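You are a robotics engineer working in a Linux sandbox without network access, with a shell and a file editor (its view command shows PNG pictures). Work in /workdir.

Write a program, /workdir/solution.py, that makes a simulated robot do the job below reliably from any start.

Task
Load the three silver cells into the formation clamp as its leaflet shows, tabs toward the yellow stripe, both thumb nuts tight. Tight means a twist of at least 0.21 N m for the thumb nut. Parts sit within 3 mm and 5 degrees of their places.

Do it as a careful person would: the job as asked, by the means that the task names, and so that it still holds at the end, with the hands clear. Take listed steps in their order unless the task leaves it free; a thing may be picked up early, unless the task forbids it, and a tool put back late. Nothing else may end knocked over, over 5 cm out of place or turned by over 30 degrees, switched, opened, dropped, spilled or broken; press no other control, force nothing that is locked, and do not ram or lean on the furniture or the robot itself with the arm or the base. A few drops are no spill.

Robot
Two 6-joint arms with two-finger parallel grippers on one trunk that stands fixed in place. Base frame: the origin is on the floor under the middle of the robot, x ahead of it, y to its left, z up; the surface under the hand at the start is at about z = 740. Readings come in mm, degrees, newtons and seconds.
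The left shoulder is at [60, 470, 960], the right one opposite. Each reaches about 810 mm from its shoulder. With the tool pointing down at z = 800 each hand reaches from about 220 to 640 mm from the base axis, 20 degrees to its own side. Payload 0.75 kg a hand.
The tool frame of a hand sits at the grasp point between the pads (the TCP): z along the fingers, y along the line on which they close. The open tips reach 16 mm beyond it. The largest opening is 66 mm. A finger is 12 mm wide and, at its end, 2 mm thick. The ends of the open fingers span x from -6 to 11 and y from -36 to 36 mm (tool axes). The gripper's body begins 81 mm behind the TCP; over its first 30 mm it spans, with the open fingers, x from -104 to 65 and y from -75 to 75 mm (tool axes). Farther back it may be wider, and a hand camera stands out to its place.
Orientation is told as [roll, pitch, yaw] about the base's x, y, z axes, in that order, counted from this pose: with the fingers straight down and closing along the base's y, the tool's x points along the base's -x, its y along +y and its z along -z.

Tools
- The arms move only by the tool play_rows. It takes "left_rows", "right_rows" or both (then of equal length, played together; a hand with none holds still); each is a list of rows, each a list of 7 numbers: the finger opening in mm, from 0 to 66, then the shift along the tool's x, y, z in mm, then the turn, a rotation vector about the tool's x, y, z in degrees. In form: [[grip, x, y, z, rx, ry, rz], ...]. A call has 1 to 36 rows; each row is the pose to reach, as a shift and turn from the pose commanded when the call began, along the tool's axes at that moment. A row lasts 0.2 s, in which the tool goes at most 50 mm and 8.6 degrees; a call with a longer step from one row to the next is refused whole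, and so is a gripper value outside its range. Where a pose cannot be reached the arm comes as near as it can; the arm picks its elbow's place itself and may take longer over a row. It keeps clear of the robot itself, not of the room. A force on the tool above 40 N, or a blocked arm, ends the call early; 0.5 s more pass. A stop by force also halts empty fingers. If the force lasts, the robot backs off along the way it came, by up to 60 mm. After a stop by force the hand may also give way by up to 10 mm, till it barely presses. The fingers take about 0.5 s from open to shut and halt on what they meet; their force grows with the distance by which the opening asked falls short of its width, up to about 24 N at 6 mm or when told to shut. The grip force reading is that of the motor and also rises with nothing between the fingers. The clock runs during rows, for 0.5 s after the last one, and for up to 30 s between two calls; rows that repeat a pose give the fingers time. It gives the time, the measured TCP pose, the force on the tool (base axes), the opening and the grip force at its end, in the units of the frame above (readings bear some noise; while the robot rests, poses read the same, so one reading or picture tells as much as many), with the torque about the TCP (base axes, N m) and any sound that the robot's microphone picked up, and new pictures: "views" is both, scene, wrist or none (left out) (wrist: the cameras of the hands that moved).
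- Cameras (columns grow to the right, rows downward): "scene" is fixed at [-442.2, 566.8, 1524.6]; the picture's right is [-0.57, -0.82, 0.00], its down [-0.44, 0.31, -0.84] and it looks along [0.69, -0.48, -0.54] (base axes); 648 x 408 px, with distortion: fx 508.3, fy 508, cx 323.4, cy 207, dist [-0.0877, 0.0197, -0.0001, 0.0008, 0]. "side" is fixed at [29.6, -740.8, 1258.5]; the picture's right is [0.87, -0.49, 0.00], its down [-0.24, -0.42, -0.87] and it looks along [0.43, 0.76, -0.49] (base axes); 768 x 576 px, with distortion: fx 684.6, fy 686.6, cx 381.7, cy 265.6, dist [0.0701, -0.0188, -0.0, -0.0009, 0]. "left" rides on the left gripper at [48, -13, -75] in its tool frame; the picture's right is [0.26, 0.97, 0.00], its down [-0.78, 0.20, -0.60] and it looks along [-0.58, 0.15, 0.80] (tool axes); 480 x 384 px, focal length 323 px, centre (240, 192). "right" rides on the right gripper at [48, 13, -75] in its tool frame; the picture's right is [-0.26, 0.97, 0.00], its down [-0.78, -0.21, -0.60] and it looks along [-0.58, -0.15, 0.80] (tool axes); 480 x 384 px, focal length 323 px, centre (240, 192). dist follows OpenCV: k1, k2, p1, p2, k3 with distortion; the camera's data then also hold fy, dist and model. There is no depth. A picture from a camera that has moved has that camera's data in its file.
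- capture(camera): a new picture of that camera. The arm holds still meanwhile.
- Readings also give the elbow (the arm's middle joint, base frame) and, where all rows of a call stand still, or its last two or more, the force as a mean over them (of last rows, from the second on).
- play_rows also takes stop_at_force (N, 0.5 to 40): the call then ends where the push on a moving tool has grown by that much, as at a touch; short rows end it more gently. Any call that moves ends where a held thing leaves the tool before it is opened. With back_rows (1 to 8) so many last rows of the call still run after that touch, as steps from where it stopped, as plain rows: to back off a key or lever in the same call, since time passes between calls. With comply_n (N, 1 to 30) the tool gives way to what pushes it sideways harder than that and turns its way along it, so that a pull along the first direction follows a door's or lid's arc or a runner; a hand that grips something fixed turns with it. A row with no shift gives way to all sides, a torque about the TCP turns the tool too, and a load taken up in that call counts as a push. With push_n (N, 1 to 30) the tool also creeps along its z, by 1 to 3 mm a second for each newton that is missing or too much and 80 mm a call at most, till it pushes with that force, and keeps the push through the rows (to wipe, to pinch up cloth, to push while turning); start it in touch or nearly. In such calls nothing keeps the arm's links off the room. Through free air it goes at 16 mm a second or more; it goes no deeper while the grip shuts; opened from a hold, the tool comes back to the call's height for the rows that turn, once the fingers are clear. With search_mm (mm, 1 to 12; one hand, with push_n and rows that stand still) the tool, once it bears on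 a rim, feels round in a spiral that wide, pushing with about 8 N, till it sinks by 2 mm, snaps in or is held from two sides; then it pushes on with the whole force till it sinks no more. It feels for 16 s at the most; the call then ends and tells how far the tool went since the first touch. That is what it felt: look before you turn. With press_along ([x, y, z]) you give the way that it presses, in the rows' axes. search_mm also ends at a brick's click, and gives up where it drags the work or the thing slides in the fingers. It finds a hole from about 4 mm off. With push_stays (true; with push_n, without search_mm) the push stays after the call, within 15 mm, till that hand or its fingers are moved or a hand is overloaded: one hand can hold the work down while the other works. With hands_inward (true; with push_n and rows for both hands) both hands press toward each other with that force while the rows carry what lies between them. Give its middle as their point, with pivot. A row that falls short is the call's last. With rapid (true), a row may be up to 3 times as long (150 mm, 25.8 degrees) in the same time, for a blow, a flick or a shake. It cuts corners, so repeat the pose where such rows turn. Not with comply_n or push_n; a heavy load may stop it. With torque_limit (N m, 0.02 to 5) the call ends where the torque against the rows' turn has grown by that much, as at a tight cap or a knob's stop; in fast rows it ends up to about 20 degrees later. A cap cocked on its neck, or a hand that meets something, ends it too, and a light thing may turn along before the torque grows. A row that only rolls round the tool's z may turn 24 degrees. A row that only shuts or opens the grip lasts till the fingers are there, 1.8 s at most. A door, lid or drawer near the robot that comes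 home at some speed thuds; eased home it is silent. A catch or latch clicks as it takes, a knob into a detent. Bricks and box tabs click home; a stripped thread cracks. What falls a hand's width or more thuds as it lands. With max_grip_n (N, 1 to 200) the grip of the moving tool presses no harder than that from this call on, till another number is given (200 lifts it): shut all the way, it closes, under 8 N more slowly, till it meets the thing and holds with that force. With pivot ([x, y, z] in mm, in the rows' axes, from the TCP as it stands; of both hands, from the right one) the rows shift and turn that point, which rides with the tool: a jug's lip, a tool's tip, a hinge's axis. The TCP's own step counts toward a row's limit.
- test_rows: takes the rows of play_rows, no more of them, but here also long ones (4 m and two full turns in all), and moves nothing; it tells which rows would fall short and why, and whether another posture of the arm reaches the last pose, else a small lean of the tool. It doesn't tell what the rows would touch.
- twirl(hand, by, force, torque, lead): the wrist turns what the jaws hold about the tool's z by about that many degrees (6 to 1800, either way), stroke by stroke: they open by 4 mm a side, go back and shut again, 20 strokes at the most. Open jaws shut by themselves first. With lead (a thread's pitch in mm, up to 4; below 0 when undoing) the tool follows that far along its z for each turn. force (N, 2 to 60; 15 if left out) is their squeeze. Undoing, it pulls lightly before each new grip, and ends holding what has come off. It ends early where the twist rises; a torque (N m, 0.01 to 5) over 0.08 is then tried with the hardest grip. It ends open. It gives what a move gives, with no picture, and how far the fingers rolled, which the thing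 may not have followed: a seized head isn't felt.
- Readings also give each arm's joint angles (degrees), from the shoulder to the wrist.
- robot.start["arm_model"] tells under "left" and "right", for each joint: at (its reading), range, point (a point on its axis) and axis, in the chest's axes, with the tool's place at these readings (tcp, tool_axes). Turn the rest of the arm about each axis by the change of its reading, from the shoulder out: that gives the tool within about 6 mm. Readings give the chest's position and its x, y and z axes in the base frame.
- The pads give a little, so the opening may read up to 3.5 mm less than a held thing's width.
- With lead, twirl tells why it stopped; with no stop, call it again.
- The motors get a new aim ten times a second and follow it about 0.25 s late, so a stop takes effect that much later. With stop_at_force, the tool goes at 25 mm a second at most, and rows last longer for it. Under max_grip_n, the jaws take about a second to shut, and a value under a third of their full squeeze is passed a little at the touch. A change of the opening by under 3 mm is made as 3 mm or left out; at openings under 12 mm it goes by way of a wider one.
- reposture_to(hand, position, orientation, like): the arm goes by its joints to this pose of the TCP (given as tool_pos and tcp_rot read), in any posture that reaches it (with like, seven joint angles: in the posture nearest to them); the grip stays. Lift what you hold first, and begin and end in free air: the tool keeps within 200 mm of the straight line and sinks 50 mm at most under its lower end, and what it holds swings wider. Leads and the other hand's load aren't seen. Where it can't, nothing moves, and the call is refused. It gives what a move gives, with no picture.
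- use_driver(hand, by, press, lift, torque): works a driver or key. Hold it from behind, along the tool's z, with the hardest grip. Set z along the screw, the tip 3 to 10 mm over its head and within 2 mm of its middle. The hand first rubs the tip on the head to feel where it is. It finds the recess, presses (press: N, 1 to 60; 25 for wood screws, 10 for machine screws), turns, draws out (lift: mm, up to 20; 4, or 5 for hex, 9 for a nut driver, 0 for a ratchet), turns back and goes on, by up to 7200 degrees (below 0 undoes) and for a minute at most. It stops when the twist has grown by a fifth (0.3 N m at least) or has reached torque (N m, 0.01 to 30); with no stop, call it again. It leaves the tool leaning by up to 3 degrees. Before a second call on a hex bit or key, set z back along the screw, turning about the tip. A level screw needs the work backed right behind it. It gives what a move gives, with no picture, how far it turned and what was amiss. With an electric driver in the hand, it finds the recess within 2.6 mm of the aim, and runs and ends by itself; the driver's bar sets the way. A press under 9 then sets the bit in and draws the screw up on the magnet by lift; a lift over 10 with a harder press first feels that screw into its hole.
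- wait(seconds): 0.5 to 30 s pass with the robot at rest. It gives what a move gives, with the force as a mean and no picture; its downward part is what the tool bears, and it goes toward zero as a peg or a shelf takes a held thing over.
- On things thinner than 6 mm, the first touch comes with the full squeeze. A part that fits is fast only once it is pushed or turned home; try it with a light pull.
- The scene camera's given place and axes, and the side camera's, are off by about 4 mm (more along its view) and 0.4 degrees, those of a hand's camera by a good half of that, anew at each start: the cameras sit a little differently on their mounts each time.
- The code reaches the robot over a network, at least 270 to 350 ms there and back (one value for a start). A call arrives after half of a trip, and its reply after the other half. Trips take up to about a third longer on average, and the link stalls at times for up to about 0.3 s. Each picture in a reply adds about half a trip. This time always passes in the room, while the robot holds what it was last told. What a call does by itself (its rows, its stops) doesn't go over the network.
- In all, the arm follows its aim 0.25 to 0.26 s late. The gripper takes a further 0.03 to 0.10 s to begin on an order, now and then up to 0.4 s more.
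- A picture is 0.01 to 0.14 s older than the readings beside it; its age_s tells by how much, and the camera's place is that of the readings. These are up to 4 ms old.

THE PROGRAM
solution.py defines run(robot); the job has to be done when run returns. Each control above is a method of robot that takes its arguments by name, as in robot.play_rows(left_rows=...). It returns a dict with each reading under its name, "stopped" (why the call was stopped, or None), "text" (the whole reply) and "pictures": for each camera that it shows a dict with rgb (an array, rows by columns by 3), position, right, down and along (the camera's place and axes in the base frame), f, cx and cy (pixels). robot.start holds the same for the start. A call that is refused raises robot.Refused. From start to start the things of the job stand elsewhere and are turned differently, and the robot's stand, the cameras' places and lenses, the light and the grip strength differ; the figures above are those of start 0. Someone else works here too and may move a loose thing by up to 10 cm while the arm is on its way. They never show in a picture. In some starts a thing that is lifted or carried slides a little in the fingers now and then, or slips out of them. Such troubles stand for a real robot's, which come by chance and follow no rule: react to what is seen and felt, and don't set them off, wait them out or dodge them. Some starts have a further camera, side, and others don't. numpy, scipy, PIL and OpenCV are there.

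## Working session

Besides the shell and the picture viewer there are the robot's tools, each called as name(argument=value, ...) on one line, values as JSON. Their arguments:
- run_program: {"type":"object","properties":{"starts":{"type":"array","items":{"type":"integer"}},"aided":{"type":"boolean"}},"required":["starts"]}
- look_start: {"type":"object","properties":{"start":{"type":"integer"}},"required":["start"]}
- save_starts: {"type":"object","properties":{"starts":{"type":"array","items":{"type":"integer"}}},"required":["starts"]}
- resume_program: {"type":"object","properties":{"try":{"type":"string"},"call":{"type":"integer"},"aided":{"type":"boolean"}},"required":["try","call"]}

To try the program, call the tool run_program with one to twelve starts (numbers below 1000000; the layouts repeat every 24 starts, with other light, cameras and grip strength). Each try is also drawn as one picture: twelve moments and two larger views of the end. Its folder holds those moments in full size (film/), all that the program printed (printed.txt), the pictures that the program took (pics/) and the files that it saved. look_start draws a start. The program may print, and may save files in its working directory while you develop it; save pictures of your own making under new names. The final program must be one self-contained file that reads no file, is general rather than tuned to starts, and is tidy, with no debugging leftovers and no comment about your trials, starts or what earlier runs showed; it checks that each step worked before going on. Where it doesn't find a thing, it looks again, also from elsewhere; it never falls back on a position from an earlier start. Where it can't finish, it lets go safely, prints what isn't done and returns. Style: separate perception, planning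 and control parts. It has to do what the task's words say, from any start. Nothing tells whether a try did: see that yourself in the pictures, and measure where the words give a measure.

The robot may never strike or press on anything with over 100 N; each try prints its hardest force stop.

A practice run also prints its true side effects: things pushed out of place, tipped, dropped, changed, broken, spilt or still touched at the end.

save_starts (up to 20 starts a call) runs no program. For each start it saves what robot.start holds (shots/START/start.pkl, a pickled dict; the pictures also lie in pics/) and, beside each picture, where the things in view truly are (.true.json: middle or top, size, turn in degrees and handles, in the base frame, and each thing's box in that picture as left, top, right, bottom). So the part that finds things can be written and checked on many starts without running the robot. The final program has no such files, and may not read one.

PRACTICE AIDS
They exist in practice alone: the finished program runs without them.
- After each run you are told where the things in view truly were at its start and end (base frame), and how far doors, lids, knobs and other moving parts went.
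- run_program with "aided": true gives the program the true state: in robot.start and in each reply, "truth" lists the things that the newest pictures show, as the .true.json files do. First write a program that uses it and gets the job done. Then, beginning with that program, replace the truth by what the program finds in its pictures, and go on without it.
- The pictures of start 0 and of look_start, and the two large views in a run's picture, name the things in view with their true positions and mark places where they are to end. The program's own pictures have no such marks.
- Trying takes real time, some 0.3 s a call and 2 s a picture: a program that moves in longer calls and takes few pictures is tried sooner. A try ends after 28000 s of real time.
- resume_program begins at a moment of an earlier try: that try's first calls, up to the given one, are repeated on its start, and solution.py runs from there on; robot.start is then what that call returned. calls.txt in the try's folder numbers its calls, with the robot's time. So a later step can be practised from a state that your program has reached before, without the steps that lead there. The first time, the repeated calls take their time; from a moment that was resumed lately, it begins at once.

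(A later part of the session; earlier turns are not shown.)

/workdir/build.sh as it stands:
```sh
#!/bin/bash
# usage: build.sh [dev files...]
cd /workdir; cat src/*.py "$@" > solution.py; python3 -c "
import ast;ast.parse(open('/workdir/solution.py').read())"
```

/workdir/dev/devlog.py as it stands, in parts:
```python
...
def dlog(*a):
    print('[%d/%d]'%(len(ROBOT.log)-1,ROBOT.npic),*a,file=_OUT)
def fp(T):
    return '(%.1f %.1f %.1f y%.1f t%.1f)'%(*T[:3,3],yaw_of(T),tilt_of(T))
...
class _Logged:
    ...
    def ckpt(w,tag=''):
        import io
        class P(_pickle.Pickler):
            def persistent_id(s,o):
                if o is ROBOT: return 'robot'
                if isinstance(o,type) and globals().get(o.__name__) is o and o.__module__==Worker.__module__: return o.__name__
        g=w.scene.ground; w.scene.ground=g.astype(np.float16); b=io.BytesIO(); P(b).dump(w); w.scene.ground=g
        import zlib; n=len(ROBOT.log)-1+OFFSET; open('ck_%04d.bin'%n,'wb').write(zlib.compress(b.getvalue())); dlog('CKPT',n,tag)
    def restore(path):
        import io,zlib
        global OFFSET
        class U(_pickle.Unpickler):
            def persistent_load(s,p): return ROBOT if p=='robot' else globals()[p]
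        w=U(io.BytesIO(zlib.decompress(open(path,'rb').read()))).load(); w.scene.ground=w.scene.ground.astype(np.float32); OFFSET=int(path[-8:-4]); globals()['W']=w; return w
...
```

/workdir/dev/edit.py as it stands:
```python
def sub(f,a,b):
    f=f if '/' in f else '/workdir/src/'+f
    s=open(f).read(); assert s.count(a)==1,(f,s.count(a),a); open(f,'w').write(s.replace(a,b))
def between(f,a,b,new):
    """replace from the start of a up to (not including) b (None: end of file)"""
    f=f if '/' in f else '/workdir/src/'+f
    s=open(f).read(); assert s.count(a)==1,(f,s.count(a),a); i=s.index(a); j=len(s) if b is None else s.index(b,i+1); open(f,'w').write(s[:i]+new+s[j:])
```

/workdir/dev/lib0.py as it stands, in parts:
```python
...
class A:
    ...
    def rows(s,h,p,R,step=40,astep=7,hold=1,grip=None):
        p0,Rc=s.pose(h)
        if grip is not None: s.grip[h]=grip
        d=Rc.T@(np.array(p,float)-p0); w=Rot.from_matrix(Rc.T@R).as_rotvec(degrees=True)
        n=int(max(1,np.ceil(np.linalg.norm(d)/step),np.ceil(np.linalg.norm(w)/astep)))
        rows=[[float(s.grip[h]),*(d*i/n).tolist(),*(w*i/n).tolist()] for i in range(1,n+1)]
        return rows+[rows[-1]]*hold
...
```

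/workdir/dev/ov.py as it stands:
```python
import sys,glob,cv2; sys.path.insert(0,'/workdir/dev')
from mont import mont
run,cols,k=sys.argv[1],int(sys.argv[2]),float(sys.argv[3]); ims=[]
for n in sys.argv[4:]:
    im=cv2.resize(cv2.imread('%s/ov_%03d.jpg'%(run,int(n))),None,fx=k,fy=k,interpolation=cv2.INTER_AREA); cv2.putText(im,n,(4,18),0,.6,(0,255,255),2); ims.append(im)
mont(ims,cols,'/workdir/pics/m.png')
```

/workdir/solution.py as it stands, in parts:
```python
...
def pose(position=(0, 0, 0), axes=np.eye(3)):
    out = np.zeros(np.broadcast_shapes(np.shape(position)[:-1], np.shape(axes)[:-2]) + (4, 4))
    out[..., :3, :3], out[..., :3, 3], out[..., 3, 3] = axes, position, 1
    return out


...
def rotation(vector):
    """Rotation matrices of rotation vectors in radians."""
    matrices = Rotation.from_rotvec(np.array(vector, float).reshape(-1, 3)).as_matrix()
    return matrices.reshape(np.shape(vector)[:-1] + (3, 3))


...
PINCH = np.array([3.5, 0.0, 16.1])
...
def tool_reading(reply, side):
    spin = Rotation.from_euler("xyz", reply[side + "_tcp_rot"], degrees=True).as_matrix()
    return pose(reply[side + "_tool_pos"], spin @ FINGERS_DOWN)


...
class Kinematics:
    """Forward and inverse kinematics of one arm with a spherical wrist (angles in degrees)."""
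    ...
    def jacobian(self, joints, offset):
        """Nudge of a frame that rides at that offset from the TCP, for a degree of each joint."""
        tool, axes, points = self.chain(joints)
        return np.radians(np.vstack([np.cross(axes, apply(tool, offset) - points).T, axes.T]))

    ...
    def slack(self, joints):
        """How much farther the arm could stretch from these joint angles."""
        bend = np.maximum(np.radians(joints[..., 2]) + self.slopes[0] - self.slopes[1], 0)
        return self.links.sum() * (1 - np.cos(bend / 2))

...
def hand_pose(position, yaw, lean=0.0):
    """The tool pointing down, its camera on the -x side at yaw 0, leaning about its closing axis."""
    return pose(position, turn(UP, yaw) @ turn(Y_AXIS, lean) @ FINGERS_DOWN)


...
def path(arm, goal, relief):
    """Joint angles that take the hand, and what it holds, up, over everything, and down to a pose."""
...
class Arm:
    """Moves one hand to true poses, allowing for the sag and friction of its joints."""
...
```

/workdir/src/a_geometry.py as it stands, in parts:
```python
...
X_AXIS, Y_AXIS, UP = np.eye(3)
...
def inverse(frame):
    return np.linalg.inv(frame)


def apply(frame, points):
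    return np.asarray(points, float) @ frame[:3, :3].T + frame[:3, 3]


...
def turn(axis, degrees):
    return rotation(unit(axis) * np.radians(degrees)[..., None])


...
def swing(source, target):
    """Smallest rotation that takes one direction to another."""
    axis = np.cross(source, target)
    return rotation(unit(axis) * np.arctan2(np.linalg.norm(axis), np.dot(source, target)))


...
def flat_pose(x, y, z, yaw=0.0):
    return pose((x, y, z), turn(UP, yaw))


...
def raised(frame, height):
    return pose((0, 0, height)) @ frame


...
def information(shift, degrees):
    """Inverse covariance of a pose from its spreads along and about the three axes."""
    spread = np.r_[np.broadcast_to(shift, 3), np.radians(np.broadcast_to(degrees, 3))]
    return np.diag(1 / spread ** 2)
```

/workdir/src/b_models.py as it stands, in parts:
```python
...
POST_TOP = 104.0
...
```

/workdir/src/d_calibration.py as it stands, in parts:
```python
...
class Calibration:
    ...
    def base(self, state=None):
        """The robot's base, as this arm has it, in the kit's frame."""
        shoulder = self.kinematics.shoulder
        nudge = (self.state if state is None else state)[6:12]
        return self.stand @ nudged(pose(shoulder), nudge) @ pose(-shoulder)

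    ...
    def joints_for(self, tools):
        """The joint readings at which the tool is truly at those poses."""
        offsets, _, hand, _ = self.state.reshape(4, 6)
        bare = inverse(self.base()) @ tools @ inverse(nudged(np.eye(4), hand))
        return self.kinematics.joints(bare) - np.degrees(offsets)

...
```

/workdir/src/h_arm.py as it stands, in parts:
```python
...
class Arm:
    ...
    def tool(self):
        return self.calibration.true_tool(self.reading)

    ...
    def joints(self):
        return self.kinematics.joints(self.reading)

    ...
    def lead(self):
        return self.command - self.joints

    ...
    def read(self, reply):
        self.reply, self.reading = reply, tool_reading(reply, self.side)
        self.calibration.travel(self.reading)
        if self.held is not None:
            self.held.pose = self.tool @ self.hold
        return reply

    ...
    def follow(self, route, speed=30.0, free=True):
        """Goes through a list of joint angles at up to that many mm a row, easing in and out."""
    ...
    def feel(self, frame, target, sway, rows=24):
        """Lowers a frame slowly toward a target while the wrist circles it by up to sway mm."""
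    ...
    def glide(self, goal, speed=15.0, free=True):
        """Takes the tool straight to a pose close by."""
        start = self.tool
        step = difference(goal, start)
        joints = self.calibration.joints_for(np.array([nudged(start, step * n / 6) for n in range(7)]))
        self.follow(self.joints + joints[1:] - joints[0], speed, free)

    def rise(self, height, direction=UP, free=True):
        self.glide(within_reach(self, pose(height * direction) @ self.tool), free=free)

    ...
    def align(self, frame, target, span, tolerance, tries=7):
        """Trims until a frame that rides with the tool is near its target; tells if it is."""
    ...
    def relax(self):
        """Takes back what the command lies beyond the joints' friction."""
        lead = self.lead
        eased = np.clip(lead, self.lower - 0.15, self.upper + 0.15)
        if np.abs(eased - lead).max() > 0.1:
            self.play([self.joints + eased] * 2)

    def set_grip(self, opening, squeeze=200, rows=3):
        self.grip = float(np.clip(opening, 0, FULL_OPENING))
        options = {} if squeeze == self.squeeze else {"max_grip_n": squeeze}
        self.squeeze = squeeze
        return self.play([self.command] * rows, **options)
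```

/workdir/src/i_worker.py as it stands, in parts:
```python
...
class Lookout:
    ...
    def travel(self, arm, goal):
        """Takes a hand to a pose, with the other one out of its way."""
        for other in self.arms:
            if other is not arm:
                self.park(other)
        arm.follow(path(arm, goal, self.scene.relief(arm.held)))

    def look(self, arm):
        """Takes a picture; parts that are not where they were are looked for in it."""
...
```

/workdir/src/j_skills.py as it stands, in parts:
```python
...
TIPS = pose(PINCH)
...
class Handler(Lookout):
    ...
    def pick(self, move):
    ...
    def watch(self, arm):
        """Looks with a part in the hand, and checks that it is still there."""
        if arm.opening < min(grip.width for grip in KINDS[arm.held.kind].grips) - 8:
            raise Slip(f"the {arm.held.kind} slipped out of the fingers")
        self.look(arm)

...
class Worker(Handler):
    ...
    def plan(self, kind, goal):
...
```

View /workdir/runs/021_start11/film.png

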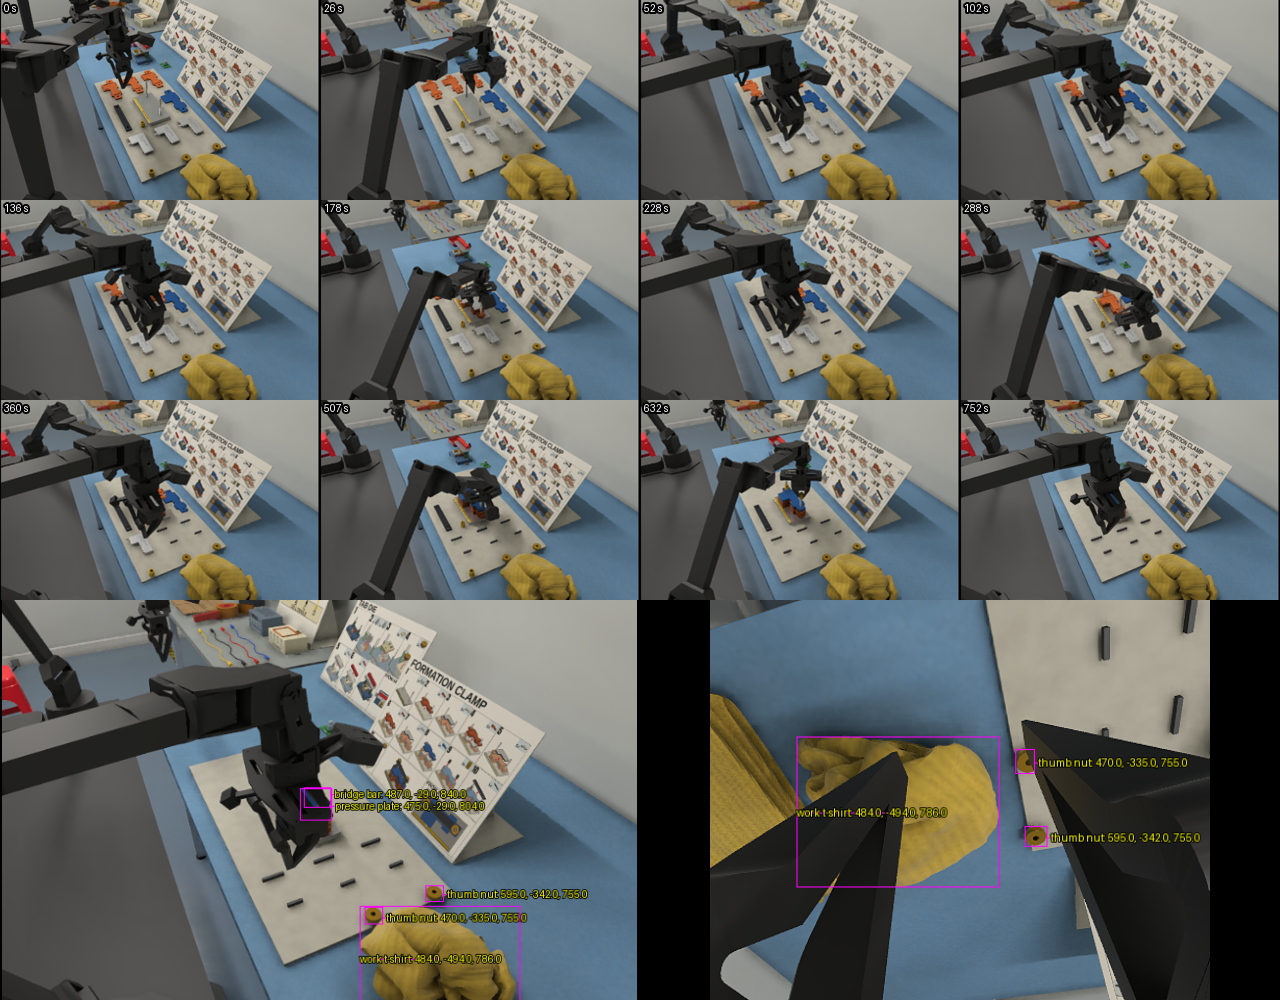

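```bash
cd /workdir && awk '/CKPT.*carrier., 0, 38/{f=1} f' runs/021_start7/log.txt | grep -v "^ \|Traceback\|^$" | cut -c1-230 | tail -32
```

```text
[198/61] glide [1.7, -1.0, 2.6] [-0.3, -0.4, 0.3] (1 calls)
[199/62] look l (-157 144 50) corr -0.1 -0.1 0.1 boa 28/28 car 132/139 | 
[199/62] plan === carrier right grip(0, -12.0, 4.5) lean 8 skew 0 cost 1.6 final True (-150.0 153.5 0.0 y-44.6 t0.6) -> (-0.8 0.4 38.0 y0.2 t0.0) (0 calls)
[203/63] look r (-162 141 31) corr 0.2 0.1 0.0 boa 16/16 car 115/131 | 
[204/63] glide [-0.6, 1.0, 0.7] [0.1, -0.1, 0.2] (1 calls)
[205/64] look r (-159 145 16) corr -0.1 -0.0 0.0 car 120/135 | 
[205/64] align True [-0.6, 0.9, 0.7] [0.0, -0.1, 0.3] (0 calls)
[206/64] glide [-1.1, 0.8, -1.8] [0.3, -0.2, 0.3] (1 calls)
[207/64] sink [-1.2, -0.0, -0.3] [0.2, -0.0, 0.3] z=1.1 F=[-5.0, -9.7, 4.5] (1 calls)
[209/64] set_grip (0, 200) -> 32.2 f=33.5 (1 calls)
[210/64] glide [-1.4, -2.0, -3.8] [-0.4, 0.5, -0.2] (1 calls)
[211/65]   held 85/93 change [0.0, -0.1, 0.4] [0.6, -0.2, 0.5] open 32.2
[211/65] look r (-161 142 26) corr -0.1 -0.0 0.0 car 85/93 | car(-152.1 150.4 23.7 y-44.9 t0.9)
[214/66]   held 87/96 change [-0.5, -0.0, 1.8] [-0.2, -3.6, -0.4] open 32.2
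[214/66] look r (-1 -13 121) corr 0.1 0.5 0.4 boa 42/42 bas 14/23 car 87/96 cel 24/26 pla 41/83 bar 29/29 spr 16/16 spr 22/22 nut 31/36 | car(-1.5 -1.5 117.8 y0.7 t4.1)
[215/66] glide [2.3, 1.2, 6.2] [-0.0, -0.7, 0.1] (1 calls)
[216/67]   held 88/97 change [-0.0, 0.0, 0.1] [0.0, -0.1, -0.0] open 32.2
[216/67] look r (2 -11 121) corr 0.0 -0.1 0.8 bas 16/26 car 88/97 cel 24/26 pla 51/78 bar 26/26 | car(1.6 1.5 117.9 y0.3 t0.7)
[217/67] align True [-0.1, -0.6, 0.4] [-0.1, -0.7, -0.1] (1 calls)
[218/67] feel [-0.7, -0.8, -1.8] [0.3, -0.1, -0.1] z=95.2 F=[-3.3, -1.5, 0.7] (1 calls)
[219/68]   held 84/85 change [-0.1, 0.0, 0.1] [-0.3, -0.0, -0.0] open 32.2
[219/68] look r (-1 -12 97) corr -0.5 0.1 -0.7 bas 20/29 car 84/85 cel 20/27 pla 34/42 bar 17/17 | car(-1.3 -0.3 94.3 y0.1 t0.4)
[220/68] feel [-0.0, -0.4, 3.2] [0.3, -0.4, 0.2] z=85.2 F=[1.8, 1.7, 5.3] (1 calls)
[221/69]   held 85/86 change [-0.3, 0.0, 0.3] [-0.2, -2.6, 0.0] open 32.2
[221/69] look r (-0 -12 88) corr 0.0 0.0 -0.2 bas 21/28 car 85/86 pla 33/41 | car(-0.4 -0.2 84.6 y0.3 t2.4)
[222/69] STOPPED play_rows stopped in row 10 (right hand): the force on the tool passed its limit at 47 N (the readings are from after the stop); the commanded pose is now the measured one
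[222/69] TEXT play_rows stops so far: 1, the hardest at 47 N | stopped in row 10 (right hand): the force on the tool passed its limit at 47 N (the readings are from after the stop); the commanded pose is now the measured one
[222/69] !!! SETBACK the right arm was stopped: stopped in row 10 (right hand): the force on the tool passed its limit at 47 N (the readings are from after the stop); the commanded pose is now the measured one
[222/69] !!! SETBACK cannot yet put back
<run_path>.Setback: the right arm was stopped: stopped in row 10 (right hand): the force on the tool passed its limit at 47 N (the readings are from after the stop); the commanded pose is now the measured one
During handling of the above exception, another exception occurred:
<run_path>.Setback: cannot yet put back
```

```bash
cd /workdir && for r in 11 12 7 1; do echo == $r; grep "plan ===\|feel\|SETBACK" runs/021_start$r/log.txt | sed -E 's/.*plan === ([a-z]+) ([a-z]+) grip(\([^)]*\)) lean ([0-9]+).*final (T|F).*/\n\1 \2 \3 L\4 \5:/; s/.*feel.* z=([0-9.-]+) F.*/\1/; s/.*SETBACK.*/SETBACK/' | tr '\n' ' ' | sed -E 's/ (carrier|cell|plate|spring|bar) /\n\1 /g'; echo; done
```

```text
== 11

carrier left (-37, 30, 4.5) L20 T: 95.4 86.6 87.0 85.8 83.6 
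cell right (0, -12.0, 2) L12 T: 22.5 
carrier left (-37, 30, 4.5) L20 T: 103.3 97.1 82.4 26.3 
cell right (0, -12.0, 2) L16 T: 34.7 
carrier left (-37, 30, 4.5) L20 T: 99.5 83.2 38.1 
cell right (0, -12.0, 2) L16 T: 46.3 
plate right (0, -12.0, 4.5) L36 T: 106.9 97.8 85.7 55.1 55.3 55.3 55.2 
spring right (0, 0, 14) L32 T: 95.4 79.8 60.3 
spring right (0, 0, 14) L0 T: 104.5 95.4 84.0 60.3 61.0 61.3 61.0 
bar right (0, 0, 4.5) L20 T: 97.4 87.2 87.3 87.3 87.2 
== 12

carrier left (0, -12.0, 4.5) L0 F: 
carrier right (0, -12.0, 4.5) L0 T: 98.0 83.7 14.5 
cell right (0, -12.0, 2) L0 T: 22.6 
carrier left (0, -12.0, 4.5) L0 F: 
carrier right (0, -12.0, 4.5) L4 T: 96.6 80.4 26.3 
cell right (0, -12.0, 2) L0 T: 34.9 
carrier left (-37, 30, 4.5) L4 F: 
carrier right (0, -12.0, 4.5) L4 T: 97.4 83.1 38.7 
cell right (0, -12.0, 2) L0 T: 47.1 
plate right (-37, 30, 4.5) L16 T: 95.1 86.1 82.5 65.3 61.1 60.0 58.5 
spring right (0, 0, 14) L8 T: 96.3 81.6 60.1 
spring right (0, 0, 14) L0 T: 94.1 80.5 58.3 
bar right (0, 0, 4.5) L0 T: 94.2 83.0 
== 7

carrier left (0, -12.0, 4.5) L0 F: 
carrier right (0, -12.0, 4.5) L8 T: 97.2 82.6 14.7 
cell right (0, -12.0, 2) L8 T: 22.4 
carrier left (0, -12.0, 4.5) L0 F: 
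carrier right (0, -12.0, 4.5) L8 T: 96.1 79.8 26.8 
cell right (0, -12.0, 2) L8 T: 34.3 
carrier left (0, -12.0, 4.5) L16 F: 
carrier right (0, -12.0, 4.5) L8 T: 95.2 85.2 SETBACK SETBACK 
== 1

carrier left (0, -12.0, 4.5) L4 F: SETBACK 
carrier left (0, -12.0, 4.5) L0 F: SETBACK 
carrier left (0, -12.0, 4.5) L0 F: 
carrier right (0, -12.0, 4.5) L8 T: 94.3 83.9 13.4 13.1 
cell right (0, -12.0, 2) L8 T: 22.1 
carrier left (0, -12.0, 4.5) L16 F: 
carrier right (0, -12.0, 4.5) L8 T: 97.1 82.0 26.4 
cell right (0, -12.0, 2) L8 T: 34.5 
carrier left (-37, 30, 4.5) L24 F: 
carrier right (0, -12.0, 4.5) L8 T: 97.8 81.5 38.3 
cell right (0, -12.0, 2) L12 T: 46.2 
plate right (0, -12.0, 4.5) L40 T: 97.4 92.3 81.5 54.5 54.3 55.1 55.3 
spring right (0, 0, 14) L24 T: 100.4 94.7 80.9 59.1 
spring right (0, 0, 14) L0 T: 95.1 81.6 60.3 
bar right (0, 0, 4.5) L12 T: 95.4 86.4 
```

```bash
cd /workdir && ls runs/021_start12/ck_* | tail -2; tail -3 runs/021_start12/calls.txt | cut -c1-150; cat > dev/exp11.py <<'EOF'
def run(robot):
    w=restore('/workdir/runs/021_start12/ck_0360.bin')
    y,z=-70,93
    def place(): return flat_pose(*apply(w.scene.base.pose,(0,y,0))[:2],z,0)
    move=w.plan('nut',place()); w.pick(move); arm=move.grasp.arm
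    turned, level = inverse(place()) @ move.destination, place()[2, 3]
    def over(h): return raised(place(), h - level) @ turned
    w.travel(arm, over(POST_TOP + 20) @ inverse(arm.hold))
    w.watch(arm)
    arm.glide(over(POST_TOP + 7) @ inverse(arm.hold))
    w.watch(arm)
    arm.align(arm.hold, over(POST_TOP + 5), 0, 1.0)
    arm.feel(arm.hold, over(POST_TOP - 5), 2.0)
    w.watch(arm)
    ckpt(w,'on stub')
    for n in range(3):
        r=arm.read(robot.twirl(hand=arm.side,by=360,lead=1.25,torque=0.3))
        dlog('twirl',fp(arm.tool@TIPS),arm.opening,r[arm.side+'_wrist_torque'],arm.joints.round(1))
        arm.held=None; w.look(arm)
EOF
./build.sh dev/exp11.py dev/devlog.py
```

```text
runs/021_start12/ck_0337.bin
runs/021_start12/ck_0360.bin
359 823.6 s play_rows
360 824.0 s capture
361 829.1 s play_rows
```

resume_program(try="021_start12", call=360)

```text
start 12: the program ran to its end; ended at 1018 s after 23 calls; force stops 0; side effects: none; picture: runs/022_start12/film.png
truly, at the start (base frame, mm): cell carrier middle [307.0, 135.0, 754.0], turned -90.0 degrees; bare pouch cell middle [296.0, -255.0, 758.0], turned -90.0 degrees; cell carrier middle [415.0, 135.0, 754.0], turned -90.0 degrees; bare pouch cell middle [404.0, -255.0, 758.0], turned -90.0 degrees; cell carrier middle [571.0, 157.0, 754.0], turned -84.0 degrees; bare pouch cell middle [512.0, -255.0, 758.0], turned -90.0 degrees; pressure plate middle [576.0, -104.0, 752.0], turned -88.0 degrees; die spring middle [231.0, -85.0, 752.0], turned -167.0 degrees; die spring middle [594.0, -313.0, 752.0], turned 149.0 degrees; bridge bar middle [290.0, -80.0, 752.0], turned -90.0 degrees; thumb nut middle [397.0, -386.0, 755.0], turned 31.0 degrees; thumb nut middle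 [496.0, -375.0, 755.0], turned 163.0 degrees; clamp base middle [421.0, -80.0, 800.0], turned -90.0 degrees; clamp kit board middle [415.0, -80.0, 748.0], turned -90.0 degrees; knurled nut middle [542.0, 400.0, 795.0], turned -90.0 degrees; stop bar middle [593.0, 400.0, 836.0], turned -90.0 degrees
truly, at the end (base frame, mm): cell carrier middle [424.0, -80.0, 769.0], turned -90.0 degrees; bare pouch cell middle [417.0, -78.0, 785.0], turned -90.0 degrees; cell carrier middle [424.0, -79.0, 781.0], turned -90.0 degrees; bare pouch cell middle [417.0, -80.0, 773.0], turned -91.0 degrees; cell carrier middle [423.0, -79.0, 793.0], turned -90.0 degrees; bare pouch cell middle [417.0, -78.0, 797.0], turned -90.0 degrees; pressure plate middle [424.0, -79.0, 804.0], turned -90.0 degrees; die spring middle [436.0, -10.0, 820.0], turned 102.0 degrees; die spring middle [436.0, -149.0, 820.0], turned 14.0 degrees; bridge bar middle [436.0, -80.0, 837.0], turned -90.0 degrees; thumb nut middle [397.0, -386.0, 755.0], turned 31.0 degrees; thumb nut middle [436.0, -150.0, 854.0], turned -107.0 degrees; clamp base middle [422.0, -80.0, 800.0], turned -90.0 degrees; clamp kit board middle [415.0, -80.0, 748.0], turned -90.0 degrees; clamp leaflet middle [751.0, -97.0, 873.0], turned -94.0 degrees; knurled nut middle [542.0, 400.0, 795.0], turned -90.0 degrees
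cpu 5
```

```bash
cd /workdir && cut -c1-520 runs/022_start12/log.txt; cat runs/022_start12/calls.txt | tail -14; ls runs/022_start12 | tr '\n' ' '
```

```text
[0/0] plan === nut right grip(0, 0, 9.5) lean 0 skew 0 cost 0.0 final True (60.9 -295.2 -0.2 y27.1 t0.2) -> (0.3 -71.4 93.0 y0.0 t0.0) (0 calls)
[2/1] look r (65 -294 51) corr -0.1 1.1 -0.2 boa 36/36 bas 43/97 nut 60/86 nut 16/19 | bas(0.6 -0.8 0.5 y-0.2 t0.1)
[3/1] glide [2.2, -1.5, 0.2] [-0.2, -0.2, 0.0] (1 calls)
[4/2] look r (62 -296 21) corr -0.9 0.2 0.8 boa 32/32 nut 73/86 | 
[5/2] align True [0.2, 0.4, 1.1] [1.1, -0.0, -0.2] (1 calls)
[6/2] glide [-0.6, -1.4, 0.1] [0.0, 0.2, -0.3] (1 calls)
[7/2] sink [0.7, 0.3, -0.4] [0.1, -0.2, 0.1] z=1.3 F=[-0.6, -0.3, 4.5] (1 calls)
[8/2] set_grip (0, 200) -> 28.5 f=25.6 (1 calls)
[9/2] glide [0.2, -0.4, 3.4] [-0.1, -0.0, 0.0] (1 calls)
[10/3]   held 55/57 change [0.2, -1.1, -0.2] [-0.3, 4.3, 0.0] open 28.5
[10/3] look r (62 -293 32) corr 0.6 0.5 -0.5 boa 33/33 bas 20/34 nut 55/57 nut 18/19 | nut(63.4 -292.6 28.2 y20.1 t4.7)
[12/4]   held 46/47 change [0.7, 0.2, -0.9] [-0.3, 2.6, 0.0] open 28.5
[12/4] look r (-3 -71 124) corr 0.4 0.2 0.6 boa 60/61 bas 51/117 car 9/17 pla 64/73 bar 112/114 nut 46/47 | bas(0.6 -0.3 0.5 y-0.2 t0.2) pla(0.4 2.1 51.0 y0.0 t0.7) bar(0.5 0.2 83.6 y-0.1 t0.2) nut(-2.5 -72.0 121.0 y0.2 t3.0)
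[13/4] glide [1.8, 2.1, 4.4] [0.4, -0.3, -0.1] (1 calls)
[14/5]   held 49/49 change [0.2, 0.1, -0.2] [-0.6, 0.5, 0.2] open 28.5
[14/5] look r (1 -68 118) corr 0.1 -0.0 0.0 boa 61/62 bas 52/115 pla 61/70 bar 116/117 nut 49/49 | bas(0.6 -0.2 0.5 y-0.2 t0.2) pla(0.4 2.1 51.0 y0.0 t0.7) bar(0.5 0.2 83.7 y-0.1 t0.3) nut(2.1 -69.2 115.6 y-0.2 t0.4)
[15/5] align True [0.4, 0.3, 1.6] [-0.0, 0.4, -0.3] (1 calls)
[16/5] feel [0.7, -0.4, 1.2] [0.5, 0.2, 0.5] z=100.2 F=[1.0, -0.2, 5.4] (1 calls)
[17/6]   held 45/45 change [-0.1, 0.0, -0.5] [-0.0, -2.0, 0.0] open 28.5
[17/6] look r (-0 -71 103) corr -0.3 -0.2 0.2 boa 54/55 bas 45/102 pla 57/67 bar 117/121 nut 45/45 | bas(0.7 -0.2 0.4 y-0.2 t0.2) pla(0.5 2.5 51.0 y0.0 t0.7) bar(0.6 0.3 83.7 y-0.1 t0.3) nut(0.8 -71.5 100.8 y0.5 t2.5)
[17/6] CKPT 377 on stub
[18/6] STOPPED twirl the arm has no room for the strokes
[18/6] TEXT twirl fingers rolled: 252.0 | strokes: 5 | stopped: the arm has no room for the strokes
[18/6] twirl (-0.2 -60.0 77.2 y-41.3 t172.6) 42.8 [0.03, 0.08, 0.31] [ 37.   32.3  85.8  12.4  56.7 165.9]
[19/7] look r (1 -60 77) corr 1.3 0.2 0.3 boa 33/34 bas 25/37 car 11/17 pla 20/31 bar 39/58 nut 0/19 | bar(0.6 0.3 83.8 y-0.3 t0.3)
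[20/7] STOPPED twirl the twist at the wrist rose to the torque asked for
[20/7] TEXT twirl fingers rolled: 18.0 | strokes: 2 | stopped: the twist at the wrist rose to the torque asked for
[20/7] twirl (2.7 -54.0 57.7 y-48.3 t172.1) 66.0 [-0.01, -0.03, 0.15] [ 37.6  34.4  86.3  12.4  52.9 172.3]
[21/8] look r (3 -54 58) corr -0.2 0.5 0.0 boa 27/27 bas 22/35 car 14/21 pla 30/44 bar 43/58 spr 16/18 | pla(-0.8 1.6 51.2 y-0.5 t0.8) bar(1.1 -0.1 83.9 y-0.1 t0.3)
[22/8] STOPPED twirl the twist at the wrist rose to the torque asked for
[22/8] TEXT twirl fingers rolled: 0.0 | strokes: 2 | stopped: the twist at the wrist rose to the torque asked for
[22/8] twirl (1.8 -51.7 59.8 y-47.7 t171.8) 65.8 [-0.1, 0.05, 0.09] [ 37.8  34.1  86.5  12.6  52.7 175.1]
[23/9] look r (2 -52 60) corr 0.2 0.1 0.0 boa 30/30 bas 23/36 car 14/21 pla 36/48 bar 46/63 spr 17/18 | pla(-0.9 1.5 51.1 y-0.6 t0.8) bar(1.3 -0.4 84.0 y-0.2 t0.3)
370 842.9 s capture
371 847.2 s play_rows
372 847.6 s capture
373 850.0 s play_rows
374 850.4 s capture
375 852.8 s play_rows
376 858.5 s play_rows
377 858.9 s capture
378 929.6 s twirl
379 930.0 s capture
380 988.5 s twirl
381 988.9 s capture
382 1016.8 s twirl
383 1017.2 s capture
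calls.pkl calls.txt ck_0377.bin film film.png fine.txt log.txt ov_001.jpg ov_002.jpg ov_003.jpg ov_004.jpg ov_005.jpg ov_006.jpg ov_007.jpg ov_008.jpg ov_009.jpg pics printed.txt solution.py 
```

```bash
cd /workdir && python3 dev/ov.py runs/022_start12 2 0.7 5 6 7 9
```

```text
(no output)
```

View /workdir/pics/m.png

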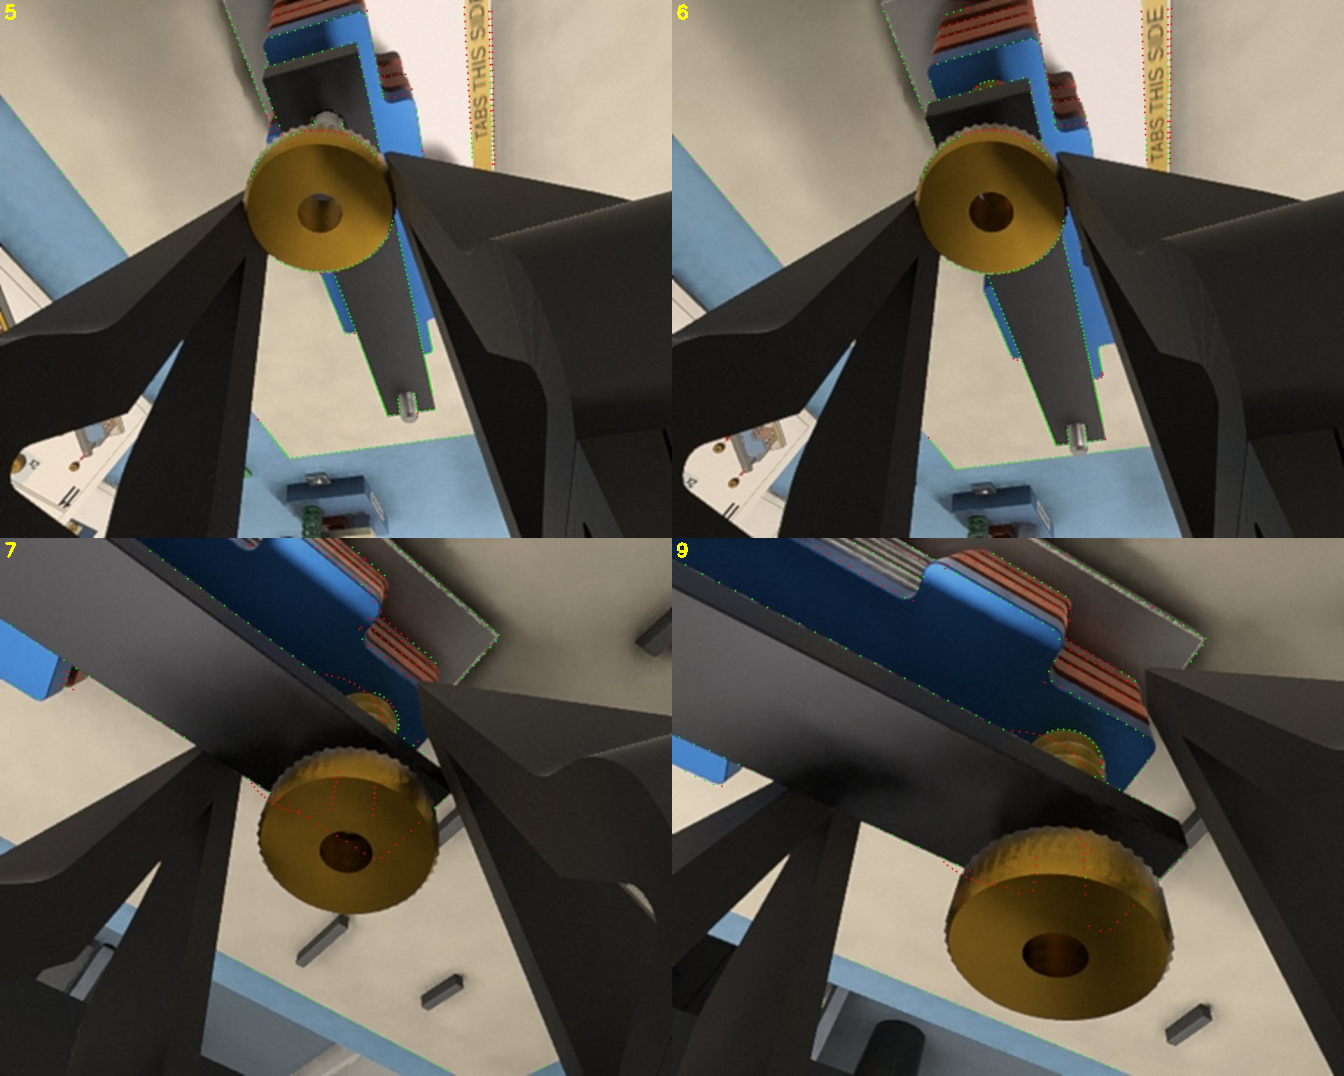

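```bash
cd /workdir && ./build.sh && cat > dev/t_k.py <<'EOF'
import sys,pickle,numpy as np
sys.path.insert(0,'/workdir'); np.set_printoptions(suppress=True,linewidth=160,precision=2)
from solution import *
log=pickle.load(open('runs/021_start11/calls.pkl','rb')); start=log[0][2]
K=Kinematics(start,'right'); print('limits',K.limits.tolist(),'links',K.links,'hand',K.hand_length,'shoulder',K.shoulder)
# torque from readings vs lead
cmd=None; rows=[]
for n,kw,res in log[1:]:
    if 'refused' in res: continue
    T=tool_reading(res,'right')
    if cmd is None: cmd=tool_reading(start,'right'); q=K.joints(cmd)+Arm.SAG; cmd=K.tool(q)
    if n=='play_rows' and 'right_rows' in kw:
        r=kw['right_rows'][-1]; cmd=cmd@pose(r[1:4],rotation(np.radians(r[4:])))
        q=K.joints(T); J=K.jacobian(q,np.zeros(3)); J=np.degrees(J); J[:3]/=1000
        tau=J.T@np.r_[res['right_wrist_force'],res['right_wrist_torque']]
        rows.append(np.r_[K.joints(cmd)-q,tau])
R=np.array(rows); print(len(R))
for j in range(6):
    A=np.c_[R[:,j],np.ones(len(R))]; c,*_=np.linalg.lstsq(A,R[:,6+j],rcond=None); e=A@c-R[:,6+j]
    print(j,'Nm/deg %.3f off %.3f res %.3f'%(c[0],c[1],e.std()),'lead sd %.2f tau sd %.2f'%(R[:,j].std(),R[:,6+j].std()))
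for d in (570,590,604,627,640):
    out=[]
    for lean in (0,4,8,12,16,20,24):
        p=K.shoulder*(1,1,0)+(d/2**.5,d/2**.5,748+100)
        s=[]
        for yaw in (45,45+30,45+45):
            T=hand_pose(p,yaw,lean)@pose(-PINCH); s.append(K.slack(K.joints(T)))
        out.append('L%d:%.0f/%.0f/%.0f'%(lean,*s))
    print(d,*out)
EOF
python3 dev/t_k.py
```

```text
limits [[-175.0, 175.0], [-104.0, 70.0], [2.0, 178.0], [-175.0, 175.0], [-105.0, 126.0], [-175.0, 175.0]] links [305.88 300.02] hand 199.73130720327953 shoulder [  60.1 -470.1  960.1]Traceback (most recent call last):
  File "/workdir/dev/t_k.py", line 10, in <module>
    T=tool_reading(res,'right')
  File "/workdir/solution.py", line 817, in tool_reading
    spin = Rotation.from_euler("xyz", reply[side + "_tcp_rot"], degrees=True).as_matrix()
                                      ~~~~~^^^^^^^^^^^^^^^^^^^
KeyError: 'right_tcp_rot'
```

```bash
cd /workdir && sed -i "s/if 'refused' in res: continue/if 'right_tcp_rot' not in res: continue/" dev/t_k.py && python3 dev/t_k.py
```

```text
limits [[-175.0, 175.0], [-104.0, 70.0], [2.0, 178.0], [-175.0, 175.0], [-105.0, 126.0], [-175.0, 175.0]] links [305.88 300.02] hand 199.73130720327953 shoulder [  60.1 -470.1  960.1]
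155
0 Nm/deg -0.929 off 0.125 res 0.610 lead sd 0.33 tau sd 0.68
1 Nm/deg -1.952 off -2.683 res 1.473 lead sd 0.57 tau sd 1.85
2 Nm/deg -3.011 off -1.434 res 1.766 lead sd 0.40 tau sd 2.13
3 Nm/deg -0.306 off 0.084 res 0.239 lead sd 0.31 tau sd 0.26
4 Nm/deg -1.177 off 0.499 res 1.392 lead sd 0.32 tau sd 1.44
5 Nm/deg -0.168 off -0.024 res 0.087 lead sd 0.37 tau sd 0.11
570 L0:23/24/24 L4:8/11/14 L8:0/0/3 L12:0/0/0 L16:0/0/0 L20:0/0/0 L24:0/0/0
590 L0:3/4/4 L4:0/0/0 L8:0/0/0 L12:0/0/0 L16:0/0/0 L20:0/0/0 L24:0/0/0
604 L0:0/0/0 L4:0/0/0 L8:0/0/0 L12:0/0/0 L16:0/0/0 L20:0/0/0 L24:0/0/0
627 L0:0/0/0 L4:0/0/0 L8:0/0/0 L12:0/0/0 L16:0/0/0 L20:0/0/0 L24:0/0/0
640 L0:0/0/0 L4:0/0/0 L8:0/0/0 L12:0/0/0 L16:0/0/0 L20:0/0/0 L24:0/0/0
```

```bash
cd /workdir && sed -i "s/T=hand_pose(p,yaw,lean)/T=hand_pose(p,yaw,-lean)/" dev/t_k.py && python3 dev/t_k.py | tail -5
```

```text
570 L0:23/24/24 L4:38/36/35 L8:53/49/45 L12:68/62/55 L16:83/75/65 L20:98/88/75 L24:113/100/85
590 L0:3/4/4 L4:18/17/15 L8:33/30/25 L12:48/43/36 L16:63/55/46 L20:78/68/56 L24:93/80/65
604 L0:0/0/0 L4:5/3/1 L8:20/16/12 L12:35/29/22 L16:50/42/32 L20:65/54/42 L24:79/67/52
627 L0:0/0/0 L4:0/0/0 L8:0/0/0 L12:12/6/0 L16:27/19/9 L20:42/31/19 L24:57/44/29
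640 L0:0/0/0 L4:0/0/0 L8:0/0/0 L12:0/0/0 L16:14/6/0 L20:29/19/7 L24:44/31/16
```

```bash
cd /workdir && cat > /tmp/e.py <<'EOF'
import sys; sys.path.insert(0,'/workdir/dev')
from edit import *
sub('h_arm.py','''    def rise(self''','''    def swivel(self, frame, degrees, drop=0.0, free=True):
        """Turns the hand about the vertical through a frame that rides with it."""
        centre, shares = (self.tool @ frame)[:3, 3], np.linspace(0, 1, 13)
        spins = pose(centre - drop * shares[:, None] * UP, turn(UP, degrees * shares)) @ pose(-centre)
        joints = self.calibration.joints_for(spins @ self.tool)
        self.follow(self.joints + joints[1:] - joints[0], free=free)

    def rise(self''')
EOF
python3 /tmp/e.py; cat > dev/exp12.py <<'EOF'
def nuttruth(pic):
    return [ (t['middle'] if 'middle' in t else t, t.get('turn')) for t in (pic.get('truth') or []) if 'nut' in str(t.get('name'))]
def run(robot):
    w=restore('/workdir/runs/022_start12/ck_0377.bin')
    arm=w.arms[0]; nut=arm.held; post=apply(w.scene.base.pose,(0,-70,0))
    def state(tag):
        p=(arm.tool@TIPS)[:3,3]
        dlog(tag,(p-post*(1,1,0)).round(1).tolist(),'q6 %.1f lead6 %.2f'%(arm.joints[5],arm.lead[5]),'open %.1f'%arm.opening,arm.reply['right_wrist_torque'],arm.reply['right_wrist_force'])
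    state('start')
    arm.swivel(arm.hold,-100,0.3,free=False); state('turned')
    arm.held=None; nut.placed=True; arm.set_grip(46); state('opened')
    for n in range(24):
        arm.swivel(TIPS,120)
        nut.firmness=information((0.5,0.5,2),(2,2,50)); w.look(arm)
        if n==0: dlog(str(ROBOT.log[-1][2].get('truth'))[:1500])
        dlog('NUT',fp(nut.pose),nut.matched,[ {k:v for k,v in t.items() if k not in('box','size','name')} for t in ROBOT.log[-1][2].get('truth',[]) if 'thumb' in str(t) ][-1:])
        T=arm.tool@TIPS; tgt=pose((*nut.pose[:2,3],nut.pose[2,3]+6.5),swing(T[:3,2],-UP)@T[:3,:3])
        arm.align(TIPS,tgt,0,1.2); state('ready')
        arm.set_grip(0,10,rows=4); state('closed')
        arm.swivel(TIPS,-120,0.4,free=False); state('turned')
        tq=arm.reply['right_wrist_torque'][2]
        arm.relax(); arm.set_grip(46)
        if n%4==3: ckpt(w)
    ckpt(w)
EOF
./build.sh dev/exp12.py dev/devlog.py
```

```text
(no output)
```

resume_program(try="022_start12", call=377, aided=true)

```text
start 12: the program crashed; ended at 1361 s after 177 calls; force stops 0; side effects: clamp nut1 is still touched; picture: runs/023_start12/film.png
truly, at the start (base frame, mm): cell carrier middle [307.0, 135.0, 754.0], turned -90.0 degrees; bare pouch cell middle [296.0, -255.0, 758.0], turned -90.0 degrees; cell carrier middle [415.0, 135.0, 754.0], turned -90.0 degrees; bare pouch cell middle [404.0, -255.0, 758.0], turned -90.0 degrees; cell carrier middle [571.0, 157.0, 754.0], turned -84.0 degrees; bare pouch cell middle [512.0, -255.0, 758.0], turned -90.0 degrees; pressure plate middle [576.0, -104.0, 752.0], turned -88.0 degrees; die spring middle [231.0, -85.0, 752.0], turned -167.0 degrees; die spring middle [594.0, -313.0, 752.0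], turned 149.0 degrees; bridge bar middle [290.0, -80.0, 752.0], turned -90.0 degrees; thumb nut middle [397.0, -386.0, 755.0], turned 31.0 degrees; thumb nut middle [496.0, -375.0, 755.0], turned 163.0 degrees; clamp base middle [421.0, -80.0, 800.0], turned -90.0 degrees; clamp kit board middle [415.0, -80.0, 748.0], turned -90.0 degrees; knurled nut middle [542.0, 400.0, 795.0], turned -90.0 degrees; stop bar middle [593.0, 400.0, 836.0], turned -90.0 degrees
truly, at the end (base frame, mm): cell carrier middle [419.0, -83.0, 769.0], turned -94.0 degrees; bare pouch cell middle [413.0, -80.0, 786.0], turned -94.0 degrees; cell carrier middle [419.0, -82.0, 781.0], turned -94.0 degrees; bare pouch cell middle [413.0, -83.0, 773.0], turned -94.0 degrees; cell carrier middle [419.0, -82.0, 794.0], turned -94.0 degrees; bare pouch cell middle [413.0, -81.0, 798.0], turned -94.0 degrees; pressure plate middle [419.0, -82.0, 805.0], turned -94.0 degrees; die spring middle [436.0, -14.0, 826.0], turned 98.0 degrees; die spring middle [426.0, -153.0, 817.0], turned -19.0 degrees; bridge bar middle [431.0, -84.0, 838.0], turned -94.0 degrees; thumb nut middle [397.0, -385.0, 755.0], turned 31.0 degrees; thumb nut middle [426.0, -153.0, 845.0], turned -12.0 degrees; clamp base middle [417.0, -82.0, 800.0], turned -94.0 degrees; clamp kit board middle [415.0, -79.0, 748.0], turned -90.0 degrees; clamp leaflet middle [751.0, -97.0, 873.0], turned -94.0 degrees; knurled nut middle [542.0, 400.0, 795.0], turned -90.0 degrees
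cpu 13
Traceback (most recent call last):
  File "solution.py", line 2027, in run
    try: _run(r)
         ~~~~^^^
  File "solution.py", line 1927, in run
    arm.swivel(TIPS,-120,0.4,free=False); state('turned')
    ~~~~~~~~~~^^^^^^^^^^^^^^^^^^^^^^^^^^
  File "solution.py", line 1544, in swivel
    self.follow(self.joints + joints[1:] - joints[0], free=free)
    ~~~~~~~~~~~^^^^^^^^^^^^^^^^^^^^^^^^^^^^^^^^^^^^^^^^^^^^^^^^^
  File "solution.py", line 1474, in follow
    stopped = self.play(commands[first:first + 34])
  File "solution.py", line 1447, in play
    raise Slip(f"something slipped out of the {self.side} hand")
<run_path>.Slip: something slipped out of the right hand
```

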